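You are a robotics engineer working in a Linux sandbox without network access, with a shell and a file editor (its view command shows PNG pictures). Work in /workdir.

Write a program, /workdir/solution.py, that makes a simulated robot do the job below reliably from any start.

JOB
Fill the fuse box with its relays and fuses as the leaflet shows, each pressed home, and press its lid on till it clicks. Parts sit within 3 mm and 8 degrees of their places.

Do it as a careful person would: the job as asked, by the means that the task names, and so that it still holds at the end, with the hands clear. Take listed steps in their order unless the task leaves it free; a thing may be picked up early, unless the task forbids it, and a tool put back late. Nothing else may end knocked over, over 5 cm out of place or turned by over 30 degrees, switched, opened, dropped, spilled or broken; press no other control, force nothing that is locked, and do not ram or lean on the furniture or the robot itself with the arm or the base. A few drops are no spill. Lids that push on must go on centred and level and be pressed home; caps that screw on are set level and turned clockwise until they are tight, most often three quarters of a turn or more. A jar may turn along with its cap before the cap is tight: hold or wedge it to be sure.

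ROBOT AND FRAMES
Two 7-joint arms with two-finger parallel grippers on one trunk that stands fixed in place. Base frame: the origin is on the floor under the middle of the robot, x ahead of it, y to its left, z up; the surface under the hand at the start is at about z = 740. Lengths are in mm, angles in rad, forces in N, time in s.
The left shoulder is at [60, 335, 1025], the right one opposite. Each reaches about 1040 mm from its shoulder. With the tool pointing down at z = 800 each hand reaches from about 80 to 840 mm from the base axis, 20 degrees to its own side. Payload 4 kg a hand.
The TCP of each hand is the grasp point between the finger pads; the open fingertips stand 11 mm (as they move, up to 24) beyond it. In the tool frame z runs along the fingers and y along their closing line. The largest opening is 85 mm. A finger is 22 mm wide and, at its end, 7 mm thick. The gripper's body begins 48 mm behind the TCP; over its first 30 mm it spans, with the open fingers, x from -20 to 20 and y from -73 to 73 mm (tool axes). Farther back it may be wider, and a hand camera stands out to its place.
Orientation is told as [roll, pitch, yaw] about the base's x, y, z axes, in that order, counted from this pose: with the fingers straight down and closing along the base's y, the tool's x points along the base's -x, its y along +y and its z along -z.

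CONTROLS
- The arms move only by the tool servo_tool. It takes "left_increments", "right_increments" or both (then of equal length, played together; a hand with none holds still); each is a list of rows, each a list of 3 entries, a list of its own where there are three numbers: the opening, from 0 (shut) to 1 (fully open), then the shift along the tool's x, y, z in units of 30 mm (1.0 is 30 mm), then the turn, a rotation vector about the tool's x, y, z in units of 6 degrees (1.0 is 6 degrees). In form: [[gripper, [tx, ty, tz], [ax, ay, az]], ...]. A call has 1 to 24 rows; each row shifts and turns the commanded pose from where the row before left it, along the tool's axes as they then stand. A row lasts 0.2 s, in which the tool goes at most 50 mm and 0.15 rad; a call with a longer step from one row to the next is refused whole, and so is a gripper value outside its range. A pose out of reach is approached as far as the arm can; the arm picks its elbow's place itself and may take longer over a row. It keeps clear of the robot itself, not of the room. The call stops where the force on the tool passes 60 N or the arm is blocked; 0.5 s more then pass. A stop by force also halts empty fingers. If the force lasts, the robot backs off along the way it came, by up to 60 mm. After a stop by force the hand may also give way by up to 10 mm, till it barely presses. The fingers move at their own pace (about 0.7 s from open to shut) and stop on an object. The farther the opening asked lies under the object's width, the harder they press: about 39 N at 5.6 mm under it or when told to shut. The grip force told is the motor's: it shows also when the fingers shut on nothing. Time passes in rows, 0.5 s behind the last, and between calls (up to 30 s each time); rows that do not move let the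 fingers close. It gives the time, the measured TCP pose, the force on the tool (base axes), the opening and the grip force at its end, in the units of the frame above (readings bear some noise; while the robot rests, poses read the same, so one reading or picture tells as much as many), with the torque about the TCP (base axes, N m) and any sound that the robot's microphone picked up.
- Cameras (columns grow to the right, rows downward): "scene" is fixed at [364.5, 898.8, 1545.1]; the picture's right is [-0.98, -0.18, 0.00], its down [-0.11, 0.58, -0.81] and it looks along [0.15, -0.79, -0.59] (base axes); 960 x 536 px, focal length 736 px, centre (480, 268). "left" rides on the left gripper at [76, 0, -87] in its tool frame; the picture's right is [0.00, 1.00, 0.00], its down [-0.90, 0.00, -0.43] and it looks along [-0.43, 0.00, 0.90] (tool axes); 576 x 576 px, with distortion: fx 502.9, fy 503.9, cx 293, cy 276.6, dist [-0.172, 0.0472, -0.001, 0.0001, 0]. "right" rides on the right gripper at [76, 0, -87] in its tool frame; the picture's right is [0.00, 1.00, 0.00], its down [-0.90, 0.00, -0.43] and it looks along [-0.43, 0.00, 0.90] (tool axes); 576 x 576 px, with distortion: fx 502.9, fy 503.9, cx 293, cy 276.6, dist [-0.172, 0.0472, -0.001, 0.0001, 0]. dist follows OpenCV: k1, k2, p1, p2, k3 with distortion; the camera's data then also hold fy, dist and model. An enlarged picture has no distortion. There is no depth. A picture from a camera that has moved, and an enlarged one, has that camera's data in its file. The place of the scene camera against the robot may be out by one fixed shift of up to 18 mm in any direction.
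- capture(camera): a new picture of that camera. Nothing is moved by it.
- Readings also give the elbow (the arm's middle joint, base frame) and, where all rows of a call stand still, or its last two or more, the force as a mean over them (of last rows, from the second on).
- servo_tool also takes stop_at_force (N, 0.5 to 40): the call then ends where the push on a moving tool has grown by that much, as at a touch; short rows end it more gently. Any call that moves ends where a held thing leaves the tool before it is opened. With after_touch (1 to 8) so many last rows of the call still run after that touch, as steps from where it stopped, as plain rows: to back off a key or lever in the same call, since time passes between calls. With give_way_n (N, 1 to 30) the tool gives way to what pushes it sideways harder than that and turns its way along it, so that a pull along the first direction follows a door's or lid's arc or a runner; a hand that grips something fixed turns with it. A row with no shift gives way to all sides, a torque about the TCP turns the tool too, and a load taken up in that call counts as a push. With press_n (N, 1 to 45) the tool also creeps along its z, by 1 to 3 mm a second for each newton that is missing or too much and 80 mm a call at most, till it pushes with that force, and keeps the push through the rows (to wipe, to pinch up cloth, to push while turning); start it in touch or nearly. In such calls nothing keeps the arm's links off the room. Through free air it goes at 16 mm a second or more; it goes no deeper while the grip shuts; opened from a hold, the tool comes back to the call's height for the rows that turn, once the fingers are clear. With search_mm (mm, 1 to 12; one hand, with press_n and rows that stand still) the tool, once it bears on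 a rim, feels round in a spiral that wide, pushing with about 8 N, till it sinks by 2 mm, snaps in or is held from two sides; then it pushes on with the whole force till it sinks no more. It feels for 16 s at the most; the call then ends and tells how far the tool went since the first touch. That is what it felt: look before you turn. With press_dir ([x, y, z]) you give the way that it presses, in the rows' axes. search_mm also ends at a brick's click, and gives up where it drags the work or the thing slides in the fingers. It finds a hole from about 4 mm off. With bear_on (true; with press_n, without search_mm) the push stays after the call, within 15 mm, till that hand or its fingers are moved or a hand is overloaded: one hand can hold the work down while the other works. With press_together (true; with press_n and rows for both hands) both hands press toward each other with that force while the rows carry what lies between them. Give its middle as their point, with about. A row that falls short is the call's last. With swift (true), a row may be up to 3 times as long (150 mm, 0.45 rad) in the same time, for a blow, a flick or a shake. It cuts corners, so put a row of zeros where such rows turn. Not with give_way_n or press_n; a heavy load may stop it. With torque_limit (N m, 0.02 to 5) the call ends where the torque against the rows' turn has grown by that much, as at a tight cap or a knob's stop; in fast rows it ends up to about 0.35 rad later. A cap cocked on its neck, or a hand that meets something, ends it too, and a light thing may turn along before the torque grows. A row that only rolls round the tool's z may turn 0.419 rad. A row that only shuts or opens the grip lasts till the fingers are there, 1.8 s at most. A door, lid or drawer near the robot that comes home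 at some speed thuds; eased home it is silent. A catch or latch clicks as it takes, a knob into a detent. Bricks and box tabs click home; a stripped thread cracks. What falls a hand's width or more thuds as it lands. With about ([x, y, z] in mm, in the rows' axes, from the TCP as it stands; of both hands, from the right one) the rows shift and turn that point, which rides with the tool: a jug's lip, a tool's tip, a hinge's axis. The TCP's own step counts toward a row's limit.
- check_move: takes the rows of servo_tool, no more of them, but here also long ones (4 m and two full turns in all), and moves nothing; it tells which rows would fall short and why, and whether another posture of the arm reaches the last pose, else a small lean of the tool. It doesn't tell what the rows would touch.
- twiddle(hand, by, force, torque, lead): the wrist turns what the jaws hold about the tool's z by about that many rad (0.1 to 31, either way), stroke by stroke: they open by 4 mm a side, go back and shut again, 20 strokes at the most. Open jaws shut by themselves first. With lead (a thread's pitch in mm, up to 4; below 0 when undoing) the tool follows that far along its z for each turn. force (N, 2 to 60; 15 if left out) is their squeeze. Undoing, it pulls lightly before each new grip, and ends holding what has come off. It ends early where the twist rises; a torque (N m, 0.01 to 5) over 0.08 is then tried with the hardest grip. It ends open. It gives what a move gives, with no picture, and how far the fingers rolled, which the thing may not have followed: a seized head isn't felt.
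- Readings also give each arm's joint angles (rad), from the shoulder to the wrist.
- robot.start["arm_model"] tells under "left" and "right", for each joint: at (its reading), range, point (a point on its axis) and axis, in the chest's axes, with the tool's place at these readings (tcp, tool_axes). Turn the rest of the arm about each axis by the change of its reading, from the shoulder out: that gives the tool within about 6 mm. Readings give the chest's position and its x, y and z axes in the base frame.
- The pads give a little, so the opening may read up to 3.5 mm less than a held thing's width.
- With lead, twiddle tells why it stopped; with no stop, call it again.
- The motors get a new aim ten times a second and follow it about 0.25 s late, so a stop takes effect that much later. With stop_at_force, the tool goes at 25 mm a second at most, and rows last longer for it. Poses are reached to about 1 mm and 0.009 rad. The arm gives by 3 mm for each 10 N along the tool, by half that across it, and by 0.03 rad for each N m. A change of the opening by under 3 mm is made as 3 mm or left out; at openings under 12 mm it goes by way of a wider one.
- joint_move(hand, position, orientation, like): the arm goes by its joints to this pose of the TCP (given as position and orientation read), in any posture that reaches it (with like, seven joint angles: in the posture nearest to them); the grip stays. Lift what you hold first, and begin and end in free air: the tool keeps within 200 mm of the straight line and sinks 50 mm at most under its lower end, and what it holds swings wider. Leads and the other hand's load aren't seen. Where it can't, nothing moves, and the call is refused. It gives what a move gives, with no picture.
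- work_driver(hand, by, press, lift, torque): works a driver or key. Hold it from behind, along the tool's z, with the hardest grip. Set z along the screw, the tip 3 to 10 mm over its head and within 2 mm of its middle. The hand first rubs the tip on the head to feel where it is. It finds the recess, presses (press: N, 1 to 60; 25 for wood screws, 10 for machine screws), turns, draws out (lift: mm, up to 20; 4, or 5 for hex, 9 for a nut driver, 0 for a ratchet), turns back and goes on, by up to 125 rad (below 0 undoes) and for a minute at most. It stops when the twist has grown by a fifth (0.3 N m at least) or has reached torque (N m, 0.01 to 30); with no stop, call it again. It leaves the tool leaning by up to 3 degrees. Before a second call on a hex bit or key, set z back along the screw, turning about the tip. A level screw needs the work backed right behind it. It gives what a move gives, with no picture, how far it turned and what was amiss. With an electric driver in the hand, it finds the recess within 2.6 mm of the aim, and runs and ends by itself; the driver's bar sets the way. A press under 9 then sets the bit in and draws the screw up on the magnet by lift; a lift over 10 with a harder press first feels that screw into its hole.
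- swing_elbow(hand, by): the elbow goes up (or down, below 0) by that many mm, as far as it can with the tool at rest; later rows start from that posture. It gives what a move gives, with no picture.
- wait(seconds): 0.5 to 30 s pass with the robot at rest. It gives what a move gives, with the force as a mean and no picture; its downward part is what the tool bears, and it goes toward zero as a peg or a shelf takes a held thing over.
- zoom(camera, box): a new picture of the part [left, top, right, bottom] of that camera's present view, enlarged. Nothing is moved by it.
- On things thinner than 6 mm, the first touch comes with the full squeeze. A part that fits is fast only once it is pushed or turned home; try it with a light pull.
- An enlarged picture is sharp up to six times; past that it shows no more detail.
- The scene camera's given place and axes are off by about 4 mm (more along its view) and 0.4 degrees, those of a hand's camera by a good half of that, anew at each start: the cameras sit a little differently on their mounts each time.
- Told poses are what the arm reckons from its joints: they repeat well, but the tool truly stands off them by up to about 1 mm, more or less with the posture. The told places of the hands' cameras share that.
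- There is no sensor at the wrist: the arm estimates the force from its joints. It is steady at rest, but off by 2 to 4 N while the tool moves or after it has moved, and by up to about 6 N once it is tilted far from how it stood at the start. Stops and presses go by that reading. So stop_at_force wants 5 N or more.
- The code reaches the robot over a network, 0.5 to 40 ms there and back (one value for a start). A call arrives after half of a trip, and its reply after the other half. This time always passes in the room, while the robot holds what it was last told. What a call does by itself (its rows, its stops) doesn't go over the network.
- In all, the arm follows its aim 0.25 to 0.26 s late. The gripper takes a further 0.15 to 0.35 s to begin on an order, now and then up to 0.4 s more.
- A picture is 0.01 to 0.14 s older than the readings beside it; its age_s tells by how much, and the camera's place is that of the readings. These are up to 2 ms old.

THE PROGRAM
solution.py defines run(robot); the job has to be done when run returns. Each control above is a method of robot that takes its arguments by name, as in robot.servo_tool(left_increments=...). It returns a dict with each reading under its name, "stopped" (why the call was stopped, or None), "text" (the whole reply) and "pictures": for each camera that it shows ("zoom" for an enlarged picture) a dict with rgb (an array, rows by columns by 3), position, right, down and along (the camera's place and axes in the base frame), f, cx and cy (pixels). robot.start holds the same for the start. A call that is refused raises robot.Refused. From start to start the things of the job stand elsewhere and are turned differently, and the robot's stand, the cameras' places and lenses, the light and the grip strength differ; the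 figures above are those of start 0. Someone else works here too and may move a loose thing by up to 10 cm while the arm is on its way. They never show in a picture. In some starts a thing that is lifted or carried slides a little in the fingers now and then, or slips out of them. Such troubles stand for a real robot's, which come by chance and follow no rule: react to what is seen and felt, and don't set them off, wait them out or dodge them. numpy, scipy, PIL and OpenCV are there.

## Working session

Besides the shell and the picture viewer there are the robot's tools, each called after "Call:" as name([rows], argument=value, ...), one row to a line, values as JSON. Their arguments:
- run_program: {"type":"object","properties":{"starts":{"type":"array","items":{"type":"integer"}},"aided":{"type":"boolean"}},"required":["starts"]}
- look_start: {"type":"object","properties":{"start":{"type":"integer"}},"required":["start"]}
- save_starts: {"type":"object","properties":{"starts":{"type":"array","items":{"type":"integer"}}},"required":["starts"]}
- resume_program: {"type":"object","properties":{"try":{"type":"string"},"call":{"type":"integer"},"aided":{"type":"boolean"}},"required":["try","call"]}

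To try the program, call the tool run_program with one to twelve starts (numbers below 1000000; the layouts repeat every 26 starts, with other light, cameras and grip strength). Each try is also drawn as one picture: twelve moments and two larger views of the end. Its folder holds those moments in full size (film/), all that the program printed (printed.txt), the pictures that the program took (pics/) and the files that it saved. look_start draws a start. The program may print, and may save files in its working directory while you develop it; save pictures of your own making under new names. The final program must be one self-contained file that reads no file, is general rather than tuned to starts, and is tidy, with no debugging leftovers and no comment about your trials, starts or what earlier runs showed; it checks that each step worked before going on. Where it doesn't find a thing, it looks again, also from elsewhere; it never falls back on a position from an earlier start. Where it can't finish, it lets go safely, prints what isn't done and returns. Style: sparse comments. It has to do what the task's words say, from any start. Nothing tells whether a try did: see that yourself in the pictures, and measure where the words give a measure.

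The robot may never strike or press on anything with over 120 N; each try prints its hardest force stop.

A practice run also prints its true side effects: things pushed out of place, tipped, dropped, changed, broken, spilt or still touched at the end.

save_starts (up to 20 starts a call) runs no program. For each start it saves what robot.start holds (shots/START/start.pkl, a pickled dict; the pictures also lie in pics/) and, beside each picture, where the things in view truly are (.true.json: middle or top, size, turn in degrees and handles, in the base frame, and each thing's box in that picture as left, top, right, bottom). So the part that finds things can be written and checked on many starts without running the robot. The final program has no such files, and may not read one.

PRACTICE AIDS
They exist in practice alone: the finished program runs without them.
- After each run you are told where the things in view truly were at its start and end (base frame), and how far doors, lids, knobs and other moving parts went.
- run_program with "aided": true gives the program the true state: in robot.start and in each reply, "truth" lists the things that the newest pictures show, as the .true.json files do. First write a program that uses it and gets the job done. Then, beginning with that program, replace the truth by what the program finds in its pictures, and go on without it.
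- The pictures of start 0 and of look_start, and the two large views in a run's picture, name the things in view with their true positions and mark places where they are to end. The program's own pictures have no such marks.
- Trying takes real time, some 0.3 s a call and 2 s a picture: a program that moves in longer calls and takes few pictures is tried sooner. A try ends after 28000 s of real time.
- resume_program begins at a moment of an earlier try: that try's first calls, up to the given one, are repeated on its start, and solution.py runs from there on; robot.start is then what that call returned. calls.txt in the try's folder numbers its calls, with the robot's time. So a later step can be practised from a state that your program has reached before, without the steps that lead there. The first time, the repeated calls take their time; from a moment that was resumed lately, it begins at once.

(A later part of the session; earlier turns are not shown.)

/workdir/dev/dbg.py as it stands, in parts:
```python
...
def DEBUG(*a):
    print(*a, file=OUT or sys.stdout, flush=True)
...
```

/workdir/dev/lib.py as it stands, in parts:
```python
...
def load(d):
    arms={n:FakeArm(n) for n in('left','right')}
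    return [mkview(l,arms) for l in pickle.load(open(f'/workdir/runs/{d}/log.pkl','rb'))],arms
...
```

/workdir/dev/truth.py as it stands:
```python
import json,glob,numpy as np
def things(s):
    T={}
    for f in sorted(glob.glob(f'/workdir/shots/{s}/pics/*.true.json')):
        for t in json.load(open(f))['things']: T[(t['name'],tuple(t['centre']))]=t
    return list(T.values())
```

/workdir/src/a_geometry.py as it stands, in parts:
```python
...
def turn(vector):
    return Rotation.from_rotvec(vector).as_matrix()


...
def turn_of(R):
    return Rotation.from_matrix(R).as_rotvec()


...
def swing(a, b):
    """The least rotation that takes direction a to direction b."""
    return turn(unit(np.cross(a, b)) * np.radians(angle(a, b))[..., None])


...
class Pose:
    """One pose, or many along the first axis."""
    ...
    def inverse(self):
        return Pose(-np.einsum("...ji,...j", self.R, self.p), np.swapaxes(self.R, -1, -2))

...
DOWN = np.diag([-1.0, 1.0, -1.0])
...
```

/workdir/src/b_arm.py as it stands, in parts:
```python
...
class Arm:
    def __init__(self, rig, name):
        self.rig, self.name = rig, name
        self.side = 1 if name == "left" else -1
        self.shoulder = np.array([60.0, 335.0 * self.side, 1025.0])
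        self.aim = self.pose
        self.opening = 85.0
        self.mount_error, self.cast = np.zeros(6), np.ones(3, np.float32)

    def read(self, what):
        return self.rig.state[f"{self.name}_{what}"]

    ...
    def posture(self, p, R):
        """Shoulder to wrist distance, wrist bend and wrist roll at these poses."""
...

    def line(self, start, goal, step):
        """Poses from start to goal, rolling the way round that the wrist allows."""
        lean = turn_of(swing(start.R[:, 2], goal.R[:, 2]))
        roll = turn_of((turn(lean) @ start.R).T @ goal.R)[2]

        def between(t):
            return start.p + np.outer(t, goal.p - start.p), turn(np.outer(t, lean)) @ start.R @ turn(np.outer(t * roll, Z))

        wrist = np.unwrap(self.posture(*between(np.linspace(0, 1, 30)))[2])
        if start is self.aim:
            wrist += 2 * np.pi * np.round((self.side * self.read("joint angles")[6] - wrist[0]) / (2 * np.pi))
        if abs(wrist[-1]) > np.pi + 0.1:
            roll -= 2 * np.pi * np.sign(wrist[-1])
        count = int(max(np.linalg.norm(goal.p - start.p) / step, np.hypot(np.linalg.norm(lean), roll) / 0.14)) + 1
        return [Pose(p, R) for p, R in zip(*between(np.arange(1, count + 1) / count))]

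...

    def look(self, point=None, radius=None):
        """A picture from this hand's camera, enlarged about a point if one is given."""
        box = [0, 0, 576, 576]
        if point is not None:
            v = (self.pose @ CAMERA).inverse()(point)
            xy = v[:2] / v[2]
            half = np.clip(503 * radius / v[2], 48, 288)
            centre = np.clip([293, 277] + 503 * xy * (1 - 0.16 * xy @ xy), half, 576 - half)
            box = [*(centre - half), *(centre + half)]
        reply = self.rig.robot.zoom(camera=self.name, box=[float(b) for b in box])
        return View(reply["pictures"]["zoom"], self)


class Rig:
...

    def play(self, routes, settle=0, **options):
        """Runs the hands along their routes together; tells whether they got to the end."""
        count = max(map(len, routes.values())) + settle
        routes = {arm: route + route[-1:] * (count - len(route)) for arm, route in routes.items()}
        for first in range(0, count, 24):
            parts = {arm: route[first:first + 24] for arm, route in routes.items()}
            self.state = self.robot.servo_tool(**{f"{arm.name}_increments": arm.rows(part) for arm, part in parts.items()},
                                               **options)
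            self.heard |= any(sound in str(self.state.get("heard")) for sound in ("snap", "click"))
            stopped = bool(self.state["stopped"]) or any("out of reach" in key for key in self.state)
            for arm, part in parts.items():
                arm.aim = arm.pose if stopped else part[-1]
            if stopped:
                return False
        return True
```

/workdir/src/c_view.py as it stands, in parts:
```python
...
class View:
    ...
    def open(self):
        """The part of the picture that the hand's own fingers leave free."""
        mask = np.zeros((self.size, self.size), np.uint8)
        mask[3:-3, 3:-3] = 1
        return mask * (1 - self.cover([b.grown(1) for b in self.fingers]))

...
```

```bash
cd /workdir; python - <<'E'
import pickle
s=pickle.load(open('shots/0/start.pkl','rb'))
import pprint
pprint.pprint(s['arm_model'],width=200,compact=True)
print([k for k in s])
E
cat dev/lib.py dev/q1.py
```

```text
{'left': {'at': [-0.01082, 0.56339, -0.67405, 1.31476, 0.34627, 1.38003, 2.49024],
          'axis': [[0.0, 0.0, -1.0], [-0.0108, 0.9999, 0.0], [0.534, 0.0058, 0.8455], [0.5192, 0.787, -0.3333], [0.7807, -0.5954, -0.1895], [0.6064, 0.7952, -0.0002], [-0.0001, -0.0001, -1.0]],
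          'point': [[60.0, 330.0, -128.4], [59.9, 335.4, 0.0], [172.2, 343.0, 177.9], [281.2, 339.2, 357.9], [440.7, 210.0, 320.5], [523.3, 146.8, 300.4], [523.1, 146.7, 133.0]],
          'range': [[-3.05433, 3.05433], [-2.19911, 2.19911], [-3.05433, 3.05433], [0.03491, 2.53073], [-3.05433, 3.05433], [-2.04204, 2.04204], [-3.05433, 3.05433]],
          'slides': [False, False, False, False, False, False, False],
          'tcp': [523.1, 146.6, -9.1],
          'tool_axes': [[-1.0, 0.0001, 0.0001], [0.0001, 1.0, -0.0001], [-0.0001, -0.0001, -1.0]]},
 'right': {'at': [-0.66846, 0.69866, -1.43082, 1.61181, 0.69691, 1.44845, 2.32024],
           'axis': [[0.0, 0.0, 1.0], [0.6198, 0.7848, 0.0], [-0.5048, 0.3986, -0.7657], [-0.5085, 0.5794, 0.6369], [-0.6762, -0.7267, 0.1211], [-0.7321, 0.6812, -0.0002], [-0.0008, -0.0005, 1.0]],
           'point': [[60.0, -330.0, -128.4], [56.7, -334.2, 0.0], [158.9, -423.1, 161.1], [261.9, -503.3, 326.2], [399.6, -348.1, 305.1], [471.1, -271.0, 292.2], [471.1, -270.8, 124.8]],
           'range': [[-3.05433, 3.05433], [-2.19911, 2.19911], [-3.05433, 3.05433], [0.03491, 2.53073], [-3.05433, 3.05433], [-2.04204, 2.04204], [-3.05433, 3.05433]],
           'slides': [False, False, False, False, False, False, False],
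           'tcp': [471.2, -270.7, -17.3],
           'tool_axes': [[-1.0, 0.0001, -0.0008], [0.0001, 1.0, 0.0005], [0.0008, 0.0005, -1.0]]}}
['stopped', 'text', 'time', 'left_position', 'left_orientation', 'left_ft_force', 'left_torque', 'left_width', 'left_grip_force', 'left_joint angles', 'left_elbow', 'right_position', 'right_orientation', 'right_ft_force', 'right_torque', 'right_width', 'right_grip_force', 'right_joint angles', 'right_elbow', 'chest position', 'chest axes', 'pictures', 'arm_model']
import glob,sys,pickle,json
import numpy as np
np.set_printoptions(precision=2,suppress=True,linewidth=200)
for f in sorted(glob.glob('/workdir/src/*.py')): exec(compile(open(f).read(),f,'exec'))
sys.path.insert(0,'/workdir/dev')
from truth import things
class Rb: start=pickle.load(open('/workdir/shots/0/start.pkl','rb'))
exec(open('/workdir/dev/dbg.py').read())
def undist(p):
    K=np.array([[p['f'],0,p['cx']-.5],[0,p['fy'],p['cy']-.5],[0,0,1]]); K2=K.copy(); K2[1,1]=p['f']
    q=dict(p); q['rgb']=cv2.undistort(p['rgb'],K,np.array(p['dist']),None,K2); return q
class FakeArm(Arm):
    def __init__(s,name): s.name=name; s.side=1 if name=='left' else -1; s.shoulder=np.array([60.,335*s.side,1025]); s.mount_error=np.zeros(6); s.cast=np.ones(3,np.float32)
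    pose=None; width=85
def mkview(l,arms):
    a=arms[l['arm']]; a.pose=Pose(*l['tool']); a.width=l['width']
    v=View(dict(rgb=l['rgb'],f=l['f'],cx=l['centre'][0]+.5,cy=l['centre'][1]+.5),a); v.tag=l['tag']
    return v
def load(d):
    arms={n:FakeArm(n) for n in('left','right')}
    return [mkview(l,arms) for l in pickle.load(open(f'/workdir/runs/{d}/log.pkl','rb'))],arms
def sheet(ims,out,cols,size=None):
    ims=[cv2.resize(i,(size,size),interpolation=cv2.INTER_AREA) if size else i for i in ims]
    while len(ims)%cols: ims.append(ims[0]*0)
    cv2.imwrite('/workdir/view/'+out,np.vstack([np.hstack(ims[i:i+cols]) for i in range(0,len(ims),cols)])[...,::-1])
exec(open('/workdir/dev/cal.py').read())
import time
cv2.setNumThreads(1)
def fastscene(s):
    d=pickle.load(open(f'/tmp/scene{s}.pkl','rb')); up=lambda P:P and Pose(*P)
    sc=Scene(up(d['kit'])); sc.leaflet=up(d['leaflet']); sc.leaflet=sc.leaflet if sc.leaflet.R[2,2]<.99 else sc.leaflet@Pose([0,0,0],spin(Y,30)); sc.lid.pose=up(d['lid'])
    for p,(P,m) in zip(sc.parts,d['parts']): p.pose=up(P); p.match=m
    return sc,(FakeArm('left'),FakeArm('right'))
def chain(pl,pk):
    arm,hold=pk.arm,pk.hold; out=''
    if pk.rough: return 'rough '+arm.name[0]+f' w{hold.width:.0f}'
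    for _ in range(5):
        out+=arm.name[0].upper()
        c=pl.seating_cost(arm,hold[None])[0]; c2,h=pl.next_hold(arm,hold)
        if min(c,c2)>pl.DETOUR: return out+'-down'
        if c<=c2: return out+f' t{angle(hold.tool.R[:,2],-Z):.0f} w{hold.width:.0f}'
        arm,hold=pl.other(arm),h
if __name__=='__main__':
  for s in map(int,sys.argv[1:]):
    sc,arms=fastscene(s); t=time.time(); costs=[]
    for kind in (CUBE,SLIM,LARGE,SMALL,LID):
        todo=[p for p in sc.parts+[sc.lid] if p.kind is kind]
        while todo:
            plans=[]
            for p in todo:
                pl=Planner(sc,arms,p); plans.append((pl.pick(),pl,p))
                if plans[-1][0].cost<3.5: break
            pk,pl,p=min(plans,key=lambda x:x[0].cost); costs.append(pk.cost)
            if pk.cost>3.5 or len(sys.argv)==2:
                print(' ',s,p,(sc.kit.inverse()@p.pose).p.round(),'world',p.pose.p[:2].round(),'tilt',angle(p.pose.R[:,2],Z).round(),'cost',round(pk.cost,1),pk.arm and (chain(pl,pk),'bite',pk.hold.bite.round(1).item(),'sp',pk.spare,'ptilt',angle((p.pose@pk.hold.tool).R[:,2],-Z).round().item()))
            todo.remove(p); p.pose=sc.seat(p); p.seated=True
    print(s,'t',round(time.time()-t),np.array(costs).round(1),flush=True)
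```

```bash
cd /workdir; for s in 0 1 4; do echo == $s; grep -E "^[a-z ]+ (relay|fuse) \[[0-9 ]|study|search [a-z]|put down|  pick " runs/019_start$s/debug.txt | grep -v "^[a-z]* [a-z]* \[(" | sed -E 's/shift (\[[^]]*\]) turn (\[[^]]*\])/\1 \2/' | cut -c1-110 | head -75; done
```

```text
== 0
black cube relay [ 735.79 -129.93  754.06] t 68.7
   #0 study [ 0.58 -0.02 -0.08] [ 0.21  0.08 -0.08] flip 0 match 0.85 lead 0.025
  pick right 1.8  w 28.0 bite 9.3 spare 5.5 tilt 15.0
dark green cube relay [734.24 126.31 753.89] t 174.1
   #3 study [ 0.19 -0.54  0.17] [-0.2  -0.02 -1.44] flip 0 match 0.85 lead 0.021
  pick left 1.8  w 28.0 bite 9.3 spare 5.5 tilt 15.0
black cube relay [711.08 -46.56 762.08] t 235.8
   #6 study [ 0.3  -0.12  0.26] [-0.38  1.43 -0.13] flip 0 match 0.77 lead 0.012
  pick left 1.8  w 28.0 bite 8.3 spare 5.5 tilt 29.0
grey cube relay [662.86  78.16 777.55] t 299.7
   #9 study [ 0.05 -0.11  0.36] [-0.31  0.33  0.63] flip 0 match 0.73 lead 0.036
  pick right 0.7  w 28.0 bite 16.7 spare 5.5 tilt 15.0
blue slim relay [ 736.91 -231.7   747.61] t 339.0
   #11 study [ 0.19 -0.22  0.26] [-0.67  0.83  0.62] flip 0 match 0.81 lead 0.039
  pick right 2.7  w 23.0 bite 5.0 spare 3.5 tilt 1.0
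  put down [396.65  91.72 772.7 ] 89.0
brown slim relay [705.49  20.26 755.83] t 1003.2
   #35 study [ 0.54  0.16 -0.47] [0.59 0.4  0.32] flip 0 match 0.78 lead 0.037
  pick left 1.6  w 23.0 bite 6.2 spare 5.5 tilt 15.0
   #36 study [-0.28 -0.99 -0.28] [-0.13 -0.75  0.47] flip 0 match 0.74 lead 0.065
  pick left 1.6  w 23.0 bite 6.0 spare 5.5 tilt 16.0
orange large fuse [603.83  58.08 774.81] t 1091.3
   #39 study [-0.26  0.79 -0.23] [-3.17 -1.41  0.44] flip 180 match 0.96 lead 0.020
  pick right 0.2  w 9.0 bite 12.4 spare 5.5 tilt 4.0
red large fuse [499.1  148.68 752.53] t 1122.0
   #41 study [0.45 0.   0.13] [-1.68  1.19  0.38] flip 0 match 0.80 lead 0.100
  pick left 1.5  w 29.0 bite 6.8 spare 5.5 tilt 2.0
   #42 study [ 0.16 -0.08 -0.07] [ 0.97  0.29 -0.21] flip 179 match 0.80 lead 0.100
  pick left 1.9  w 29.0 bite 5.4 spare 5.5 tilt 1.0
   #43 study [ 0.17 -0.22  0.12] [-1.9  -0.53  0.66] flip 179 match 0.81 lead 0.100
  pick left 2.0  w 29.0 bite 6.0 spare 5.5 tilt 14.0
green large fuse [605.54 179.48 748.71] t 1212.2
   #46 study [-0.6   1.33 -0.49] [-2.94 -5.77  1.34] flip 180 match 0.78 lead 0.100
  pick left 3.0  w 29.0 bite 3.8 spare 3.5 tilt 16.0
   #47 study [-0.44 -1.19  1.43] [-4.39  1.41 -1.15] flip 0 match 0.74 lead 0.100
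  pick left 2.8  w 29.0 bite 3.5 spare 3.5 tilt 20.0
   #48 study [ 0.59  0.82 -1.3 ] [ 4.88 -2.34  0.92] flip 0 match 0.80 lead 0.100
  pick left 4.0  w 29.0 bite 3.0 spare 3.5 tilt 22.0
   #49 study [-0.37 -0.67  0.74] [-2.92  1.68 -0.17] flip 0 match 0.72 lead 0.100
  pick left 3.7  w 29.0 bite 3.0 spare 3.5 tilt 18.0
   #50 study [ 0.46  0.68 -1.07] [ 2.62 -2.44  1.12] flip 0 match 0.76 lead 0.100
  pick left 4.0  w 29.0 bite 3.0 spare 3.5 tilt 21.0
   #51 study [ 0.11 -0.56  0.82] [ 0.54  1.28 -0.07] flip 180 match 0.66 lead 0.100
  pick left 4.2  w 29.0 bite 4.8 spare 2.0 tilt 21.0
   #52 study [-0.22  1.01 -0.38] [ 0.57 -0.16 -0.59] flip 0 match 0.65 lead 0.100
  pick left 4.1  w 29.0 bite 3.0 spare 3.5 tilt 34.0
   #53 study [ 0.22 -0.5  -0.17] [-1.14 -0.42 -0.16] flip 180 match 0.81 lead 0.100
  pick left 4.6  w 29.0 bite 3.6 spare 3.5 tilt 16.0
   #54 study [ 0.01 -0.34  0.38] [-1.56  3.3   0.65] flip 180 match 0.70 lead 0.100
  pick left 4.7  w 29.0 bite 3.6 spare 2.0 tilt 24.0
   #55 study [ 0.05 -0.02 -0.41] [ 0.45 -0.49 -0.23] flip 180 match 0.70 lead 0.100
  pick left 4.8  w 29.0 bite 4.1 spare 2.0 tilt 31.0
   #56 study [-0.15 -0.19  0.48] [ 1.56 -2.35  0.26] flip 0 match 0.70 lead 0.100
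  pick left 5.3  w 29.0 bite 3.6 spare 3.5 tilt 15.0
   #57 study [ 0.05  0.38 -0.5 ] [-1.58 -2.83  0.16] flip 0 match 0.80 lead 0.100
  pick left 4.5  w 29.0 bite 3.6 spare 2.0 tilt 22.0
white small fuse [543.66 185.14 742.82] t 1429.0
   #60 study [ 0.09  0.27 -0.25] [-4.    2.86  0.24] flip 179 match 0.79 lead 0.100
  pick left 3.3  w 19.1 bite 2.7 spare 5.5 tilt 2.0
   #61 study [ 3.92  3.55 -0.15] [-0.22 -3.89 -1.59] flip 179 match 0.65 lead 0.100
  pick left 3.7  w 19.1 bite 3.4 spare 5.5 tilt 3.0
   #62 study [ 0.42 -0.61  0.64] [2.89 3.08 4.89] flip 0 match 0.70 lead 0.100
  pick right 4.3  w 19.1 bite 3.1 spare 5.5 tilt 2.0
   #63 study [0.49 0.04 0.23] [-1.61 -2.44 -0.73] flip 179 match 0.74 lead 0.100
  pick right 4.2  w 19.1 bite 3.1 spare 5.5 tilt 2.0
  put down [361.95 -16.51 778.77] 79.0
   #67 study [-2.57 -3.98 -5.2 ] [-4.78 -3.15  0.53] flip 180 match 0.22 lead 0.001
   #68 restudy [-5.03 -9.64 -5.05] [-2.28 -6.11  4.79] flip 180 match 0.44 lead 0.022
  pick right 3.4  w 5.1 bite 4.1 spare 5.5 tilt 23.0
   #69 study [ 0.33 -0.43 -3.  ] [ 4.17  4.46 -4.09] flip 0 match 0.31 lead 0.041
   #70 restudy [-0.17 -2.92 -5.45] [ 80.72 -32.88   1.41] flip 179 match 0.79 lead 0.100
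   #71 study [-0.47  0.17 -0.29] [ 0.8  -3.18 -0.64] flip 0 match 0.73 lead 0.100
  pick left 3.0  w 19.1 bite 3.1 spare 5.5 tilt 1.0
red small fuse [588.94 -55.75 750.87] t 1686.1
   #74 study [ 0.56 -0.33 -0.59] [-2.31 -1.07 -0.35] flip 180 match 0.69 lead 0.100
== 1
black cube relay [793.42  93.43 753.75] t 73.4
   #0 study [ 0.5  -0.9   0.51] [0.08 0.13 0.07] flip 0 match 0.71 lead 0.006
  pick right 3.0  w 28.0 bite 9.3 spare 5.5 tilt 30.0
  search black cube relay [406.39  24.05 753.86] 0.7433514726704674
   #2 study [-0.29  0.83 -0.3 ] [ 0.11 -1.57  0.32] flip 0 match 0.83 lead 0.031
  pick left 1.6  w 28.0 bite 10.4 spare 5.5 tilt 1.0
dark green cube relay [779.26 219.22 757.76] t 259.7
   #5 study [-0.67  0.01 -0.41] [1.89 0.57 1.59] flip 0 match 0.85 lead 0.028
  pick left 3.6  w 28.0 bite 5.2 spare 5.5 tilt 7.0
  put down [414.88  48.97 780.26] 104.0
grey cube relay [778.16 275.24 757.68] t 917.9
   #29 study [-0.17 -0.51 -0.35] [-2.48 -0.66 -1.4 ] flip 0 match 0.79 lead 0.008
  pick left 7.3 rough w 38.0 bite 6.0 spare 5.5 tilt 12.0
   #30 study [1.36 0.72 0.27] [-0.01 -0.38  0.4 ] flip 0 match 0.76 lead 0.018
  pick left 7.3 rough w 26.0 bite 6.0 spare 5.5 tilt 12.0
  put down [358.06  -8.49 787.46] 77.0
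   #31 study [-1.1  -1.32 -4.82] [ 2.71 16.54 -2.49] flip 0 match 0.65 lead 0.030
  pick left 1.3  w 28.0 bite 19.0 spare 5.5 tilt 2.0
black cube relay [796.5    7.58 753.59] t 1027.5
   #34 study [-0.44  0.02  0.4 ] [ 0.09  0.51 -0.19] flip 0 match 0.76 lead 0.006
  pick left 7.5 rough w 38.0 bite 5.9 spare 5.5 tilt 24.0
   #35 study [-0.87 -0.04 -0.58] [ 0.2  -0.16  0.05] flip 0 match 0.76 lead 0.033
  pick left 7.5 rough w 38.0 bite 5.9 spare 5.5 tilt 24.0
   #36 study [ 1.17 -1.13  0.77] [ 0.04 -0.17 -0.18] flip 0 match 0.88 lead 0.058
  pick right 7.5 rough w 38.0 bite 5.9 spare 5.5 tilt 24.0
  put down [335.71   1.56 776.78] 77.0
   #37 study [-0.65  0.15 -0.25] [-0.17  0.14  0.01] flip 0 match 0.88 lead 0.029
  pick left 1.2  w 28.0 bite 19.0 spare 5.5 tilt 0.0
blue slim relay [753.44 -50.68 755.24] t 1188.7
   #40 study [ 0.14 -0.54  0.09] [1.3  0.87 0.11] flip 0 match 0.67 lead 0.036
  pick right 1.8  w 23.0 bite 6.2 spare 5.5 tilt 15.0
  search blue slim relay [339.24  25.5  748.4 ] 0.7454242013263168
   #41 study [-0.54 -0.02 -0.54] [ 1.26 -0.64 -0.26] flip 0 match 0.85 lead 0.046
  pick left 1.3  w 23.0 bite 10.4 spare 5.5 tilt 1.0
brown slim relay [655.3  115.72 777.44] t 1299.4
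   #44 study [0.83 0.44 0.39] [1.6  0.45 0.78] flip 0 match 0.91 lead 0.036
  pick right 0.6  w 15.0 bite 17.2 spare 5.5 tilt 14.0
orange large fuse [541.87 215.85 751.35] t 1333.7
   #46 study [-0.69 -0.05 -0.08] [0.71 1.81 0.28] flip 179 match 0.86 lead 0.074
  pick left 1.9  w 29.0 bite 7.2 spare 5.5 tilt 18.0
red large fuse [682.96 286.4  745.24] t 1398.0
   #49 study [ 0.18  0.97 -0.38] [-0.6   1.18  0.63] flip 0 match 0.78 lead 0.100
  pick left 1.5  w 29.0 bite 6.8 spare 5.5 tilt 1.0
   #50 study [-0.4  -0.66 -0.46] [-1.35 -0.5   0.37] flip 0 match 0.78 lead 0.100
  pick left 2.0  w 29.0 bite 5.3 spare 5.5 tilt 14.0
   #51 study [ 0.6  -0.23 -0.05] [ 0.62 -1.6  -0.89] flip 179 match 0.69 lead 0.100
  pick left 2.6  w 29.0 bite 5.2 spare 5.5 tilt 13.0
   #52 study [-0.23  0.73  0.27] [0.11 1.68 0.89] flip 0 match 0.80 lead 0.100
  pick left 2.4  w 29.0 bite 3.8 spare 5.5 tilt 15.0
   #53 study [-0.25  0.04 -0.35] [-0.32  0.17  0.03] flip 179 match 0.81 lead 0.100
  pick left 2.6  w 29.0 bite 5.0 spare 3.5 tilt 15.0
   #54 study [ 0.58 -0.76  0.59] [ 1.28 -1.41 -0.8 ] flip 180 match 0.65 lead 0.100
  pick left 3.0  w 29.0 bite 5.2 spare 5.5 tilt 1.0
   #55 study [-0.58  0.81 -0.42] [-0.88  2.48  0.39] flip 180 match 0.77 lead 0.100
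  pick left 2.8  w 29.0 bite 3.6 spare 5.5 tilt 15.0
   #56 study [ 0.98 -0.9  -0.05] [ 0.86 -1.31  0.21] flip 0 match 0.59 lead 0.100
  pick left 3.3  w 29.0 bite 5.0 spare 3.5 tilt 15.0
   #57 study [-0.98  0.31  0.34] [ 1.17 -1.55 -0.91] flip 180 match 0.74 lead 0.100
  pick left 3.2  w 29.0 bite 4.3 spare 5.5 tilt 1.0
   #58 study [0.33 0.39 0.11] [-3.32  1.41  1.18] flip 180 match 0.79 lead 0.100
  pick left 3.7  w 29.0 bite 6.8 spare 3.5 tilt 2.0
   #59 study [ 0.36 -0.16 -0.14] [ 0.72 -1.54 -0.33] flip 180 match 0.61 lead 0.100
  pick left 3.4  w 29.0 bite 3.0 spare 5.5 tilt 17.0
   #60 study [ 0.67 -0.9  -0.45] [3.35 2.85 0.13] flip 0 match 0.63 lead 0.100
  pick left 3.4  w 29.0 bite 3.6 spare 5.5 tilt 28.0
   #61 study [-1.44  0.92  0.05] [-2.41 -0.63 -0.31] flip 180 match 0.77 lead 0.100
  pick left 3.7  w 29.0 bite 3.6 spare 3.5 tilt 1.0
   #62 study [0.14 0.15 0.37] [-0.27  0.92 -0.08] flip 0 match 0.77 lead 0.100
  pick left 3.4  w 29.0 bite 4.4 spare 5.5 tilt 29.0
   #63 study [ 0.93 -0.58 -0.47] [ 1.17 -2.51  0.49] flip 180 match 0.66 lead 0.100
  pick left 4.4  w 29.0 bite 3.6 spare 3.5 tilt 15.0
green large fuse [654.13 195.64 774.88] t 1708.4
   #66 study [-0.39 -0.63 -0.22] [ 0.7   1.26 -0.22] flip 0 match 0.89 lead 0.011
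  pick left 1.6  w 9.0 bite 10.8 spare 5.5 tilt 15.0
blue small fuse [498.2  186.77 742.84] t 1744.2
== 4
black cube relay [741.67 -48.58 753.74] t 73.9
   #0 study [ 0.07 -0.1  -0.02] [ 0.16 -0.09  0.24] flip 0 match 0.78 lead 0.013
  pick left 1.5  w 28.0 bite 14.0 spare 5.5 tilt 15.0
  put down [380.76  80.11 790.19] 76.0
   #3 study [-0.38 -0.47 -0.75] [ 0.6   0.23 -0.74] flip 0 match 0.85 lead 0.047
  pick right 0.1  w 28.0 bite 19.2 spare 5.5 tilt 1.0
dark green cube relay [709.17  50.64 761.72] t 210.1
   #5 study [-0.25  0.21  0.16] [-0.42  0.55  0.83] flip 0 match 0.85 lead 0.022
  pick left 1.9  w 28.0 bite 7.0 spare 5.5 tilt 15.0
black cube relay [ 744.2  -128.34  752.27] t 293.6
   #8 study [ 0.51  0.32 -0.06] [ 0.28  0.88 -0.  ] flip 0 match 0.79 lead 0.012
  pick right 2.5  w 28.0 bite 9.3 spare 5.5 tilt 15.0
   #9 study [-0.64 -1.29  0.02] [-0.27 -0.47  1.86] flip 0 match 0.73 lead 0.027
  pick right 2.5  w 28.0 bite 8.2 spare 5.5 tilt 15.0
   #10 study [ 0.46 -1.15 -0.03] [1.78 1.53 0.83] flip 0 match 0.82 lead 0.043
  pick right 2.6  w 28.0 bite 7.0 spare 5.5 tilt 14.0
   #11 study [ 0.21 -1.78 -0.2 ] [-2.68 -0.55 -0.6 ] flip 0 match 0.84 lead 0.057
  pick right 2.7  w 28.0 bite 6.2 spare 5.5 tilt 14.0
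   #12 study [-0.14 -1.16  0.27] [ 0.89 -0.56 -0.68] flip 0 match 0.74 lead 0.072
  pick right 2.6  w 28.0 bite 6.2 spare 5.5 tilt 15.0
   #13 study [ 0.33 -0.86  0.13] [-0.25  0.19  0.7 ] flip 0 match 0.73 lead 0.077
  pick right 2.7  w 28.0 bite 7.0 spare 5.5 tilt 15.0
   #14 study [-0.43 -0.82  0.02] [ 0.71 -0.24 -0.06] flip 0 match 0.69 lead 0.075
  pick right 2.6  w 28.0 bite 9.3 spare 5.5 tilt 15.0
   #15 study [ 0.53 -0.75 -0.15] [-0.33  0.05 -0.25] flip 0 match 0.75 lead 0.073
  pick right 2.6  w 28.0 bite 9.3 spare 5.5 tilt 15.0
   #16 study [-0.28 -0.49 -0.23] [ 0.55 -0.07  1.7 ] flip 0 match 0.70 lead 0.076
  pick right 2.7  w 28.0 bite 6.2 spare 5.5 tilt 15.0
   #17 study [ 0.17 -0.55 -0.01] [-0.51 -0.11 -0.35] flip 0 match 0.73 lead 0.077
  pick left 2.8  w 28.0 bite 7.9 spare 5.5 tilt 45.0
   #18 study [-0.2  -0.12  0.34] [-0.41  0.4   0.22] flip 0 match 0.71 lead 0.073
  pick right 2.8  w 28.0 bite 10.3 spare 5.5 tilt 1.0
   #19 study [ 0.41 -0.35 -0.05] [0.28 0.61 0.08] flip 0 match 0.84 lead 0.075
  pick left 2.9  w 28.0 bite 5.1 spare 5.5 tilt 45.0
   #20 study [-0.06 -0.06  0.06] [-0.69 -0.53  0.31] flip 0 match 0.82 lead 0.074
  pick right 2.8  w 28.0 bite 7.0 spare 5.5 tilt 15.0
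   #21 study [ 0.47 -0.53 -0.23] [ 0.49 -0.13 -1.27] flip 0 match 0.70 lead 0.074
  pick right 2.8  w 28.0 bite 6.2 spare 5.5 tilt 15.0
   #22 study [-0.61 -0.11  0.33] [1.35 0.83 0.73] flip 0 match 0.81 lead 0.074
  pick right 2.7  w 28.0 bite 6.2 spare 5.5 tilt 14.0
   #23 study [ 0.27 -1.8   0.08] [-1.53 -0.6  -1.23] flip 0 match 0.76 lead 0.072
  pick right 2.7  w 28.0 bite 6.2 spare 5.5 tilt 15.0
   #24 study [ 0.59 -1.61 -0.13] [ 0.75 -1.4   1.84] flip 0 match 0.71 lead 0.074
  pick right 2.6  w 28.0 bite 9.6 spare 5.5 tilt 1.0
   #25 study [ 0.3  -0.97 -0.41] [-0.19  0.37  1.32] flip 0 match 0.73 lead 0.074
  pick right 2.6  w 28.0 bite 8.2 spare 5.5 tilt 16.0
   #26 study [ 0.74 -0.92  0.19] [-0.38  1.47  0.5 ] flip 0 match 0.86 lead 0.076
  pick left 2.9  w 28.0 bite 7.9 spare 5.5 tilt 45.0
   #27 study [-0.06  0.09 -0.12] [ 0.18 -0.82 -0.23] flip 0 match 0.78 lead 0.074
  pick right 2.7  w 28.0 bite 9.3 spare 5.5 tilt 15.0
   #28 study [ 0.18 -1.2  -0.03] [0.93 0.71 1.68] flip 0 match 0.81 lead 0.073
  pick right 2.6  w 28.0 bite 7.0 spare 5.5 tilt 14.0
   #29 study [ 0.01 -0.92  0.38] [-0.73 -0.56 -0.71] flip 0 match 0.68 lead 0.074
  pick left 2.8  w 28.0 bite 5.7 spare 5.5 tilt 45.0
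   #30 study [ 0.84 -0.41 -0.38] [-0.35  0.6   0.22] flip 0 match 0.87 lead 0.077
  pick left 2.9  w 28.0 bite 5.7 spare 5.5 tilt 45.0
   #31 study [-0.55 -0.01  0.33] [ 0.79 -0.54  0.11] flip 0 match 0.70 lead 0.069
  pick right 2.7  w 28.0 bite 6.2 spare 5.5 tilt 15.0
grey cube relay [668.66 182.44 756.83] t 789.8
   #32 study [-0.34  0.34  0.68] [ 0.35 -0.64 -0.4 ] flip 0 match 0.64 lead 0.016
  pick left 1.3  w 28.0 bite 17.1 spare 5.5 tilt 5.0
brown slim relay [650.26 -61.76 755.32] t 885.0
blue slim relay [702.98 -27.81 755.24] t 2795.7
   #36 study [-0.02  0.23 -0.09] [0.66 0.59 0.46] flip 0 match 0.72 lead 0.036
  pick left 7.3 rough w 38.0 bite 6.0 spare 5.5 tilt 12.0
  put down [365.28  26.4  773.08] 80.0
   #37 study [0.28 0.4  0.1 ] [0.15 1.21 0.59] flip 0 match 0.85 lead 0.050
  pick left 1.3  w 23.0 bite 10.4 spare 5.5 tilt 1.0
orange large fuse [499.57 150.4  751.9 ] t 2902.4
   #40 study [ 0.43 -0.06  0.87] [-2.17  1.23  1.02] flip 180 match 0.73 lead 0.100
  pick left 1.6  w 29.0 bite 5.3 spare 5.5 tilt 2.0
green large fuse [ 451.54 -118.    744.18] t 2988.9
   #43 study [-0.09 -0.02  0.66] [-0.32  1.37  0.13] flip 180 match 0.74 lead 0.100
  pick left 1.5  w 29.0 bite 8.1 spare 5.5 tilt 1.0
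   #44 study [ 0.05 -0.16 -0.33] [ 1.7  -1.43  0.26] flip 179 match 0.75 lead 0.100
```

```bash
cd /workdir; ls /tmp/scene*.pkl | wc -l; timeout 500 python dev/stub.py 8 | grep -A32 "^white small" | cut -c1-160 | head -60
```

```text
24
white small fuse [539.09 -49.   746.25] t 861.7
  pick right 7.9 rough w 24.0 bite 3.3 spare 5.5 tilt 0.0
   grasp short 0.0 F [0, 0, 0] [0, 0, 0] width 23.0 of 24.0
  costs [   6.  2014.1 1002.2]
  put down [408.    42.32 765.68] 124.0
  pick left 7.3 rough w 20.0 bite 6.0 spare 5.5 tilt 0.0
   grasp short 0.0 F [0, 0, 0] [0, 0, 0] width 19.0 of 20.0
  costs [   6.  2012.6 1002.2]
  put down [430.23  46.97 765.88] 124.0
  pick left 7.3 rough w 20.0 bite 6.0 spare 5.5 tilt 0.0
   grasp short 0.0 F [0, 0, 0] [0, 0, 0] width 19.0 of 20.0
  costs [   6.  2012.6    4.9]
  put down [430.23  46.97 768.38] 124.0
  pick right 7.3 rough w 20.0 bite 6.0 spare 5.5 tilt 0.0
   grasp short 0.0 F [0, 0, 0] [0, 0, 0] width 19.0 of 20.0
  costs [   6.  2011.7 1002.2]
  put down [428.35  46.29 768.38] 124.0
  pick right 7.3 rough w 20.0 bite 6.0 spare 5.5 tilt 0.0
   grasp short 0.0 F [0, 0, 0] [0, 0, 0] width 19.0 of 20.0
  costs [   6.  2012.6    4.1]
  put down [430.23  46.97 768.38] 124.0
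  pick right 7.3 rough w 20.0 bite 6.0 spare 5.5 tilt 0.0
   grasp short 0.0 F [0, 0, 0] [0, 0, 0] width 19.0 of 20.0
  costs [   6.  2009.8 1002.2]
  put down [415.2   41.5  765.88] 124.0
  pick left 7.3 rough w 20.0 bite 6.0 spare 5.5 tilt 0.0
   grasp short 0.0 F [0, 0, 0] [0, 0, 0] width 19.0 of 20.0
  costs [   6.  2009.8 1002.2]
  put down [415.2   41.5  765.88] 124.0
  pick left 7.3 rough w 20.0 bite 6.0 spare 5.5 tilt 0.0
   grasp short 0.0 F [0, 0, 0] [0, 0, 0] width 19.0 of 20.0
  costs [   6.  2009.8 1002.2]
  put down [415.2   41.5  765.88] 124.0
```

```bash
cd /workdir; cp -r src /tmp/src_v1; python - <<'E'
import re
p='src/b_arm.py'; s=open(p).read()
s=s.replace("        self.aim = self.pose\n        self.opening = 85.0","        self.aim = self.pose\n        self.opening = 85.0")
old=s[s.index("    def line(self, start, goal, step):"):s.index("    def look(self, point=None")]
new='''    def crooked(self):
        """Whether the arm has wandered into another posture than its usual one."""
        pose, joints = self.pose, self.read("joint angles")
        return joints[5] < 0 or abs(self.side * joints[6] - self.posture(pose.p, pose.R)[2]) > 1

    def route(self, goals, step=45):
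        """Poses from here through the goals, rolling the way round that the wrist allows."""
        poses, wrist = [self.pose], self.side * self.read("joint angles")[6]
        for goal in goals:
            start = poses[-1]
            lean = turn_of(swing(start.R[:, 2], goal.R[:, 2]))
            roll = turn_of((turn(lean) @ start.R).T @ goal.R)[2]

            def between(count):
                t = np.arange(1, count + 1) / count
                return Pose(start.p + np.outer(t, goal.p - start.p), turn(np.outer(t, lean)) @ start.R @ turn(np.outer(t * roll, Z)))

            wrist = np.unwrap(np.r_[wrist, self.posture(between(30).p, between(30).R)[2]])[-1]
            if abs(wrist) > np.pi + 0.1:
                roll, wrist = roll - 2 * np.pi * np.sign(wrist), wrist - 2 * np.pi * np.sign(wrist)
            count = int(max(np.linalg.norm(goal.p - start.p) / step, np.hypot(np.linalg.norm(lean), roll) / 0.14)) + 1
            poses += list(between(count))
        return poses[1:]

    def play(self, poses, **options):
        """Runs the hand through poses from where it was last aimed; tells whether it got to the end."""
        steps = [a.inverse() @ b for a, b in zip([self.aim] + poses, poses)]
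        rows = [[float(self.opening / 85), (s.p / 30).tolist(), (turn_of(s.R) / np.radians(6)).tolist()] for s in steps]
        self.aim = poses[-1]
        for first in range(0, len(rows), 24):
            state = self.rig.call("servo_tool", **{f"{self.name}_increments": rows[first:first + 24]}, **options)
            if state["stopped"] or any("out of reach" in key for key in state):
                self.aim = self.pose
                return False
        return True

    def move(self, *goals, step=45, **options):
        self.aim = self.pose
        return self.play(self.route(goals, step) + [goals[-1]] * (1 + (step > 20)), **options)

    def push(self, way, distance, force):
        """Pushes till the force is reached, then takes the push off again."""
        if self.move(self.pose + way * distance, step=2, stop_at_force=force):
            self.play(self.route([self.pose]))

    def swing_to(self, pose):
        """Goes by the joints, into the usual posture."""
        _, bend, roll = self.posture(pose.p, pose.R)
        try:
            self.rig.call("joint_move", hand=self.name, position=pose.p.tolist(),
                          orientation=Rotation.from_matrix(pose.R @ DOWN).as_euler("xyz").tolist(),
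                          like=[-0.3, 0.65, -1.0, 1.45, 0.5, float(np.radians(bend)), float(self.side * roll)])
        except self.rig.robot.Refused as refusal:
            DEBUG("   refused", refusal)

    def grip(self, opening):
        self.opening = opening
        self.play([self.aim])

'''
s=s.replace(old,new)
old=s[s.index("    def play(self, routes, settle=0"):]
new='''    def call(self, control, **arguments):
        self.state = getattr(self.robot, control)(**arguments)
        self.heard |= any(sound in str(self.state.get("heard")) for sound in ("snap", "click"))
        return self.state
'''
s=s.replace(old,new)
open(p,'w').write(s)
E
grep -n "aim\|rig.play\|settle" src/*.py | grep -v "^src/b_arm"
```

```text
src/g_plan.py:43:def settled(kind, tool):
src/h_job.py:51:    def travel(self, arm, goal, settle=0):
src/h_job.py:57:            start, near = arm.aim, np.linalg.norm(goal.p - arm.aim.p) < 150
src/h_job.py:63:            if arm.move(*way, goal, settle=settle):
src/h_job.py:68:                arm.move(arm.within_reach(arm.aim.back(25) + Z * 25))
src/h_job.py:76:        arm.move(arm.within_reach(Pose([min(arm.aim.p[0], 520), arm.aim.p[1], 960], arm.aim.R)))
src/h_job.py:80:        if np.linalg.norm(arm.aim.p[:2] - [380, 400 * arm.side]) > 5:
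src/h_job.py:104:            self.travel(arm, poses[cost.argmin()], settle=2)
src/h_job.py:177:            self.travel(arm, poses[k], settle=2)
src/h_job.py:212:        self.hold = settled(part.kind, pose.inverse() @ self.holder.pose)
src/h_job.py:237:        if not arm.move(arm.aim + 18 * way_out(final), step=4, stop_at_force=25):
src/h_job.py:241:        arm.move(arm.within_reach(arm.aim + Z * 35))
src/h_job.py:255:        arm.move(final + 8 * way, final, step=5, settle=1, stop_at_force=8)
src/h_job.py:265:                self.hold = Hold(tool, hold.width, hold.bite) if rough else settled(part.kind, tool)
src/h_job.py:275:        arm.move(arm.aim + 15 * way, arm.within_reach(arm.aim + 45 * way), step=15)
src/h_job.py:296:        if np.linalg.norm(goal.p - self.holder.aim.p) > 1 or degrees_between(goal.R, self.holder.aim.R) > 1:
src/h_job.py:297:            looker.move(looker.aim.back(60)) if np.linalg.norm(looker.aim.p - goal.p) < 150 else None
src/h_job.py:298:            if np.linalg.norm(goal.p - self.holder.aim.p) > 100 or degrees_between(goal.R, self.holder.aim.R) > 45:
src/h_job.py:320:        giver.move(giver.aim.back(15), giver.aim.back(60), step=15)
src/h_job.py:370:        self.travel(arm, scene.seat(part) @ self.hold.tool + Z * HOVER, settle=2)
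src/h_job.py:376:        arm.move(home + Z * (travel + 4), step=10, settle=1)
src/h_job.py:382:            self.rig.play({arm: [arm.aim] * 2}, press_n=12, search_mm=4, **down)
src/h_job.py:383:            arm.aim = arm.pose
src/h_job.py:388:            arm.move(arm.aim + Z * -(height + 20), step=2, stop_at_force=32)
```

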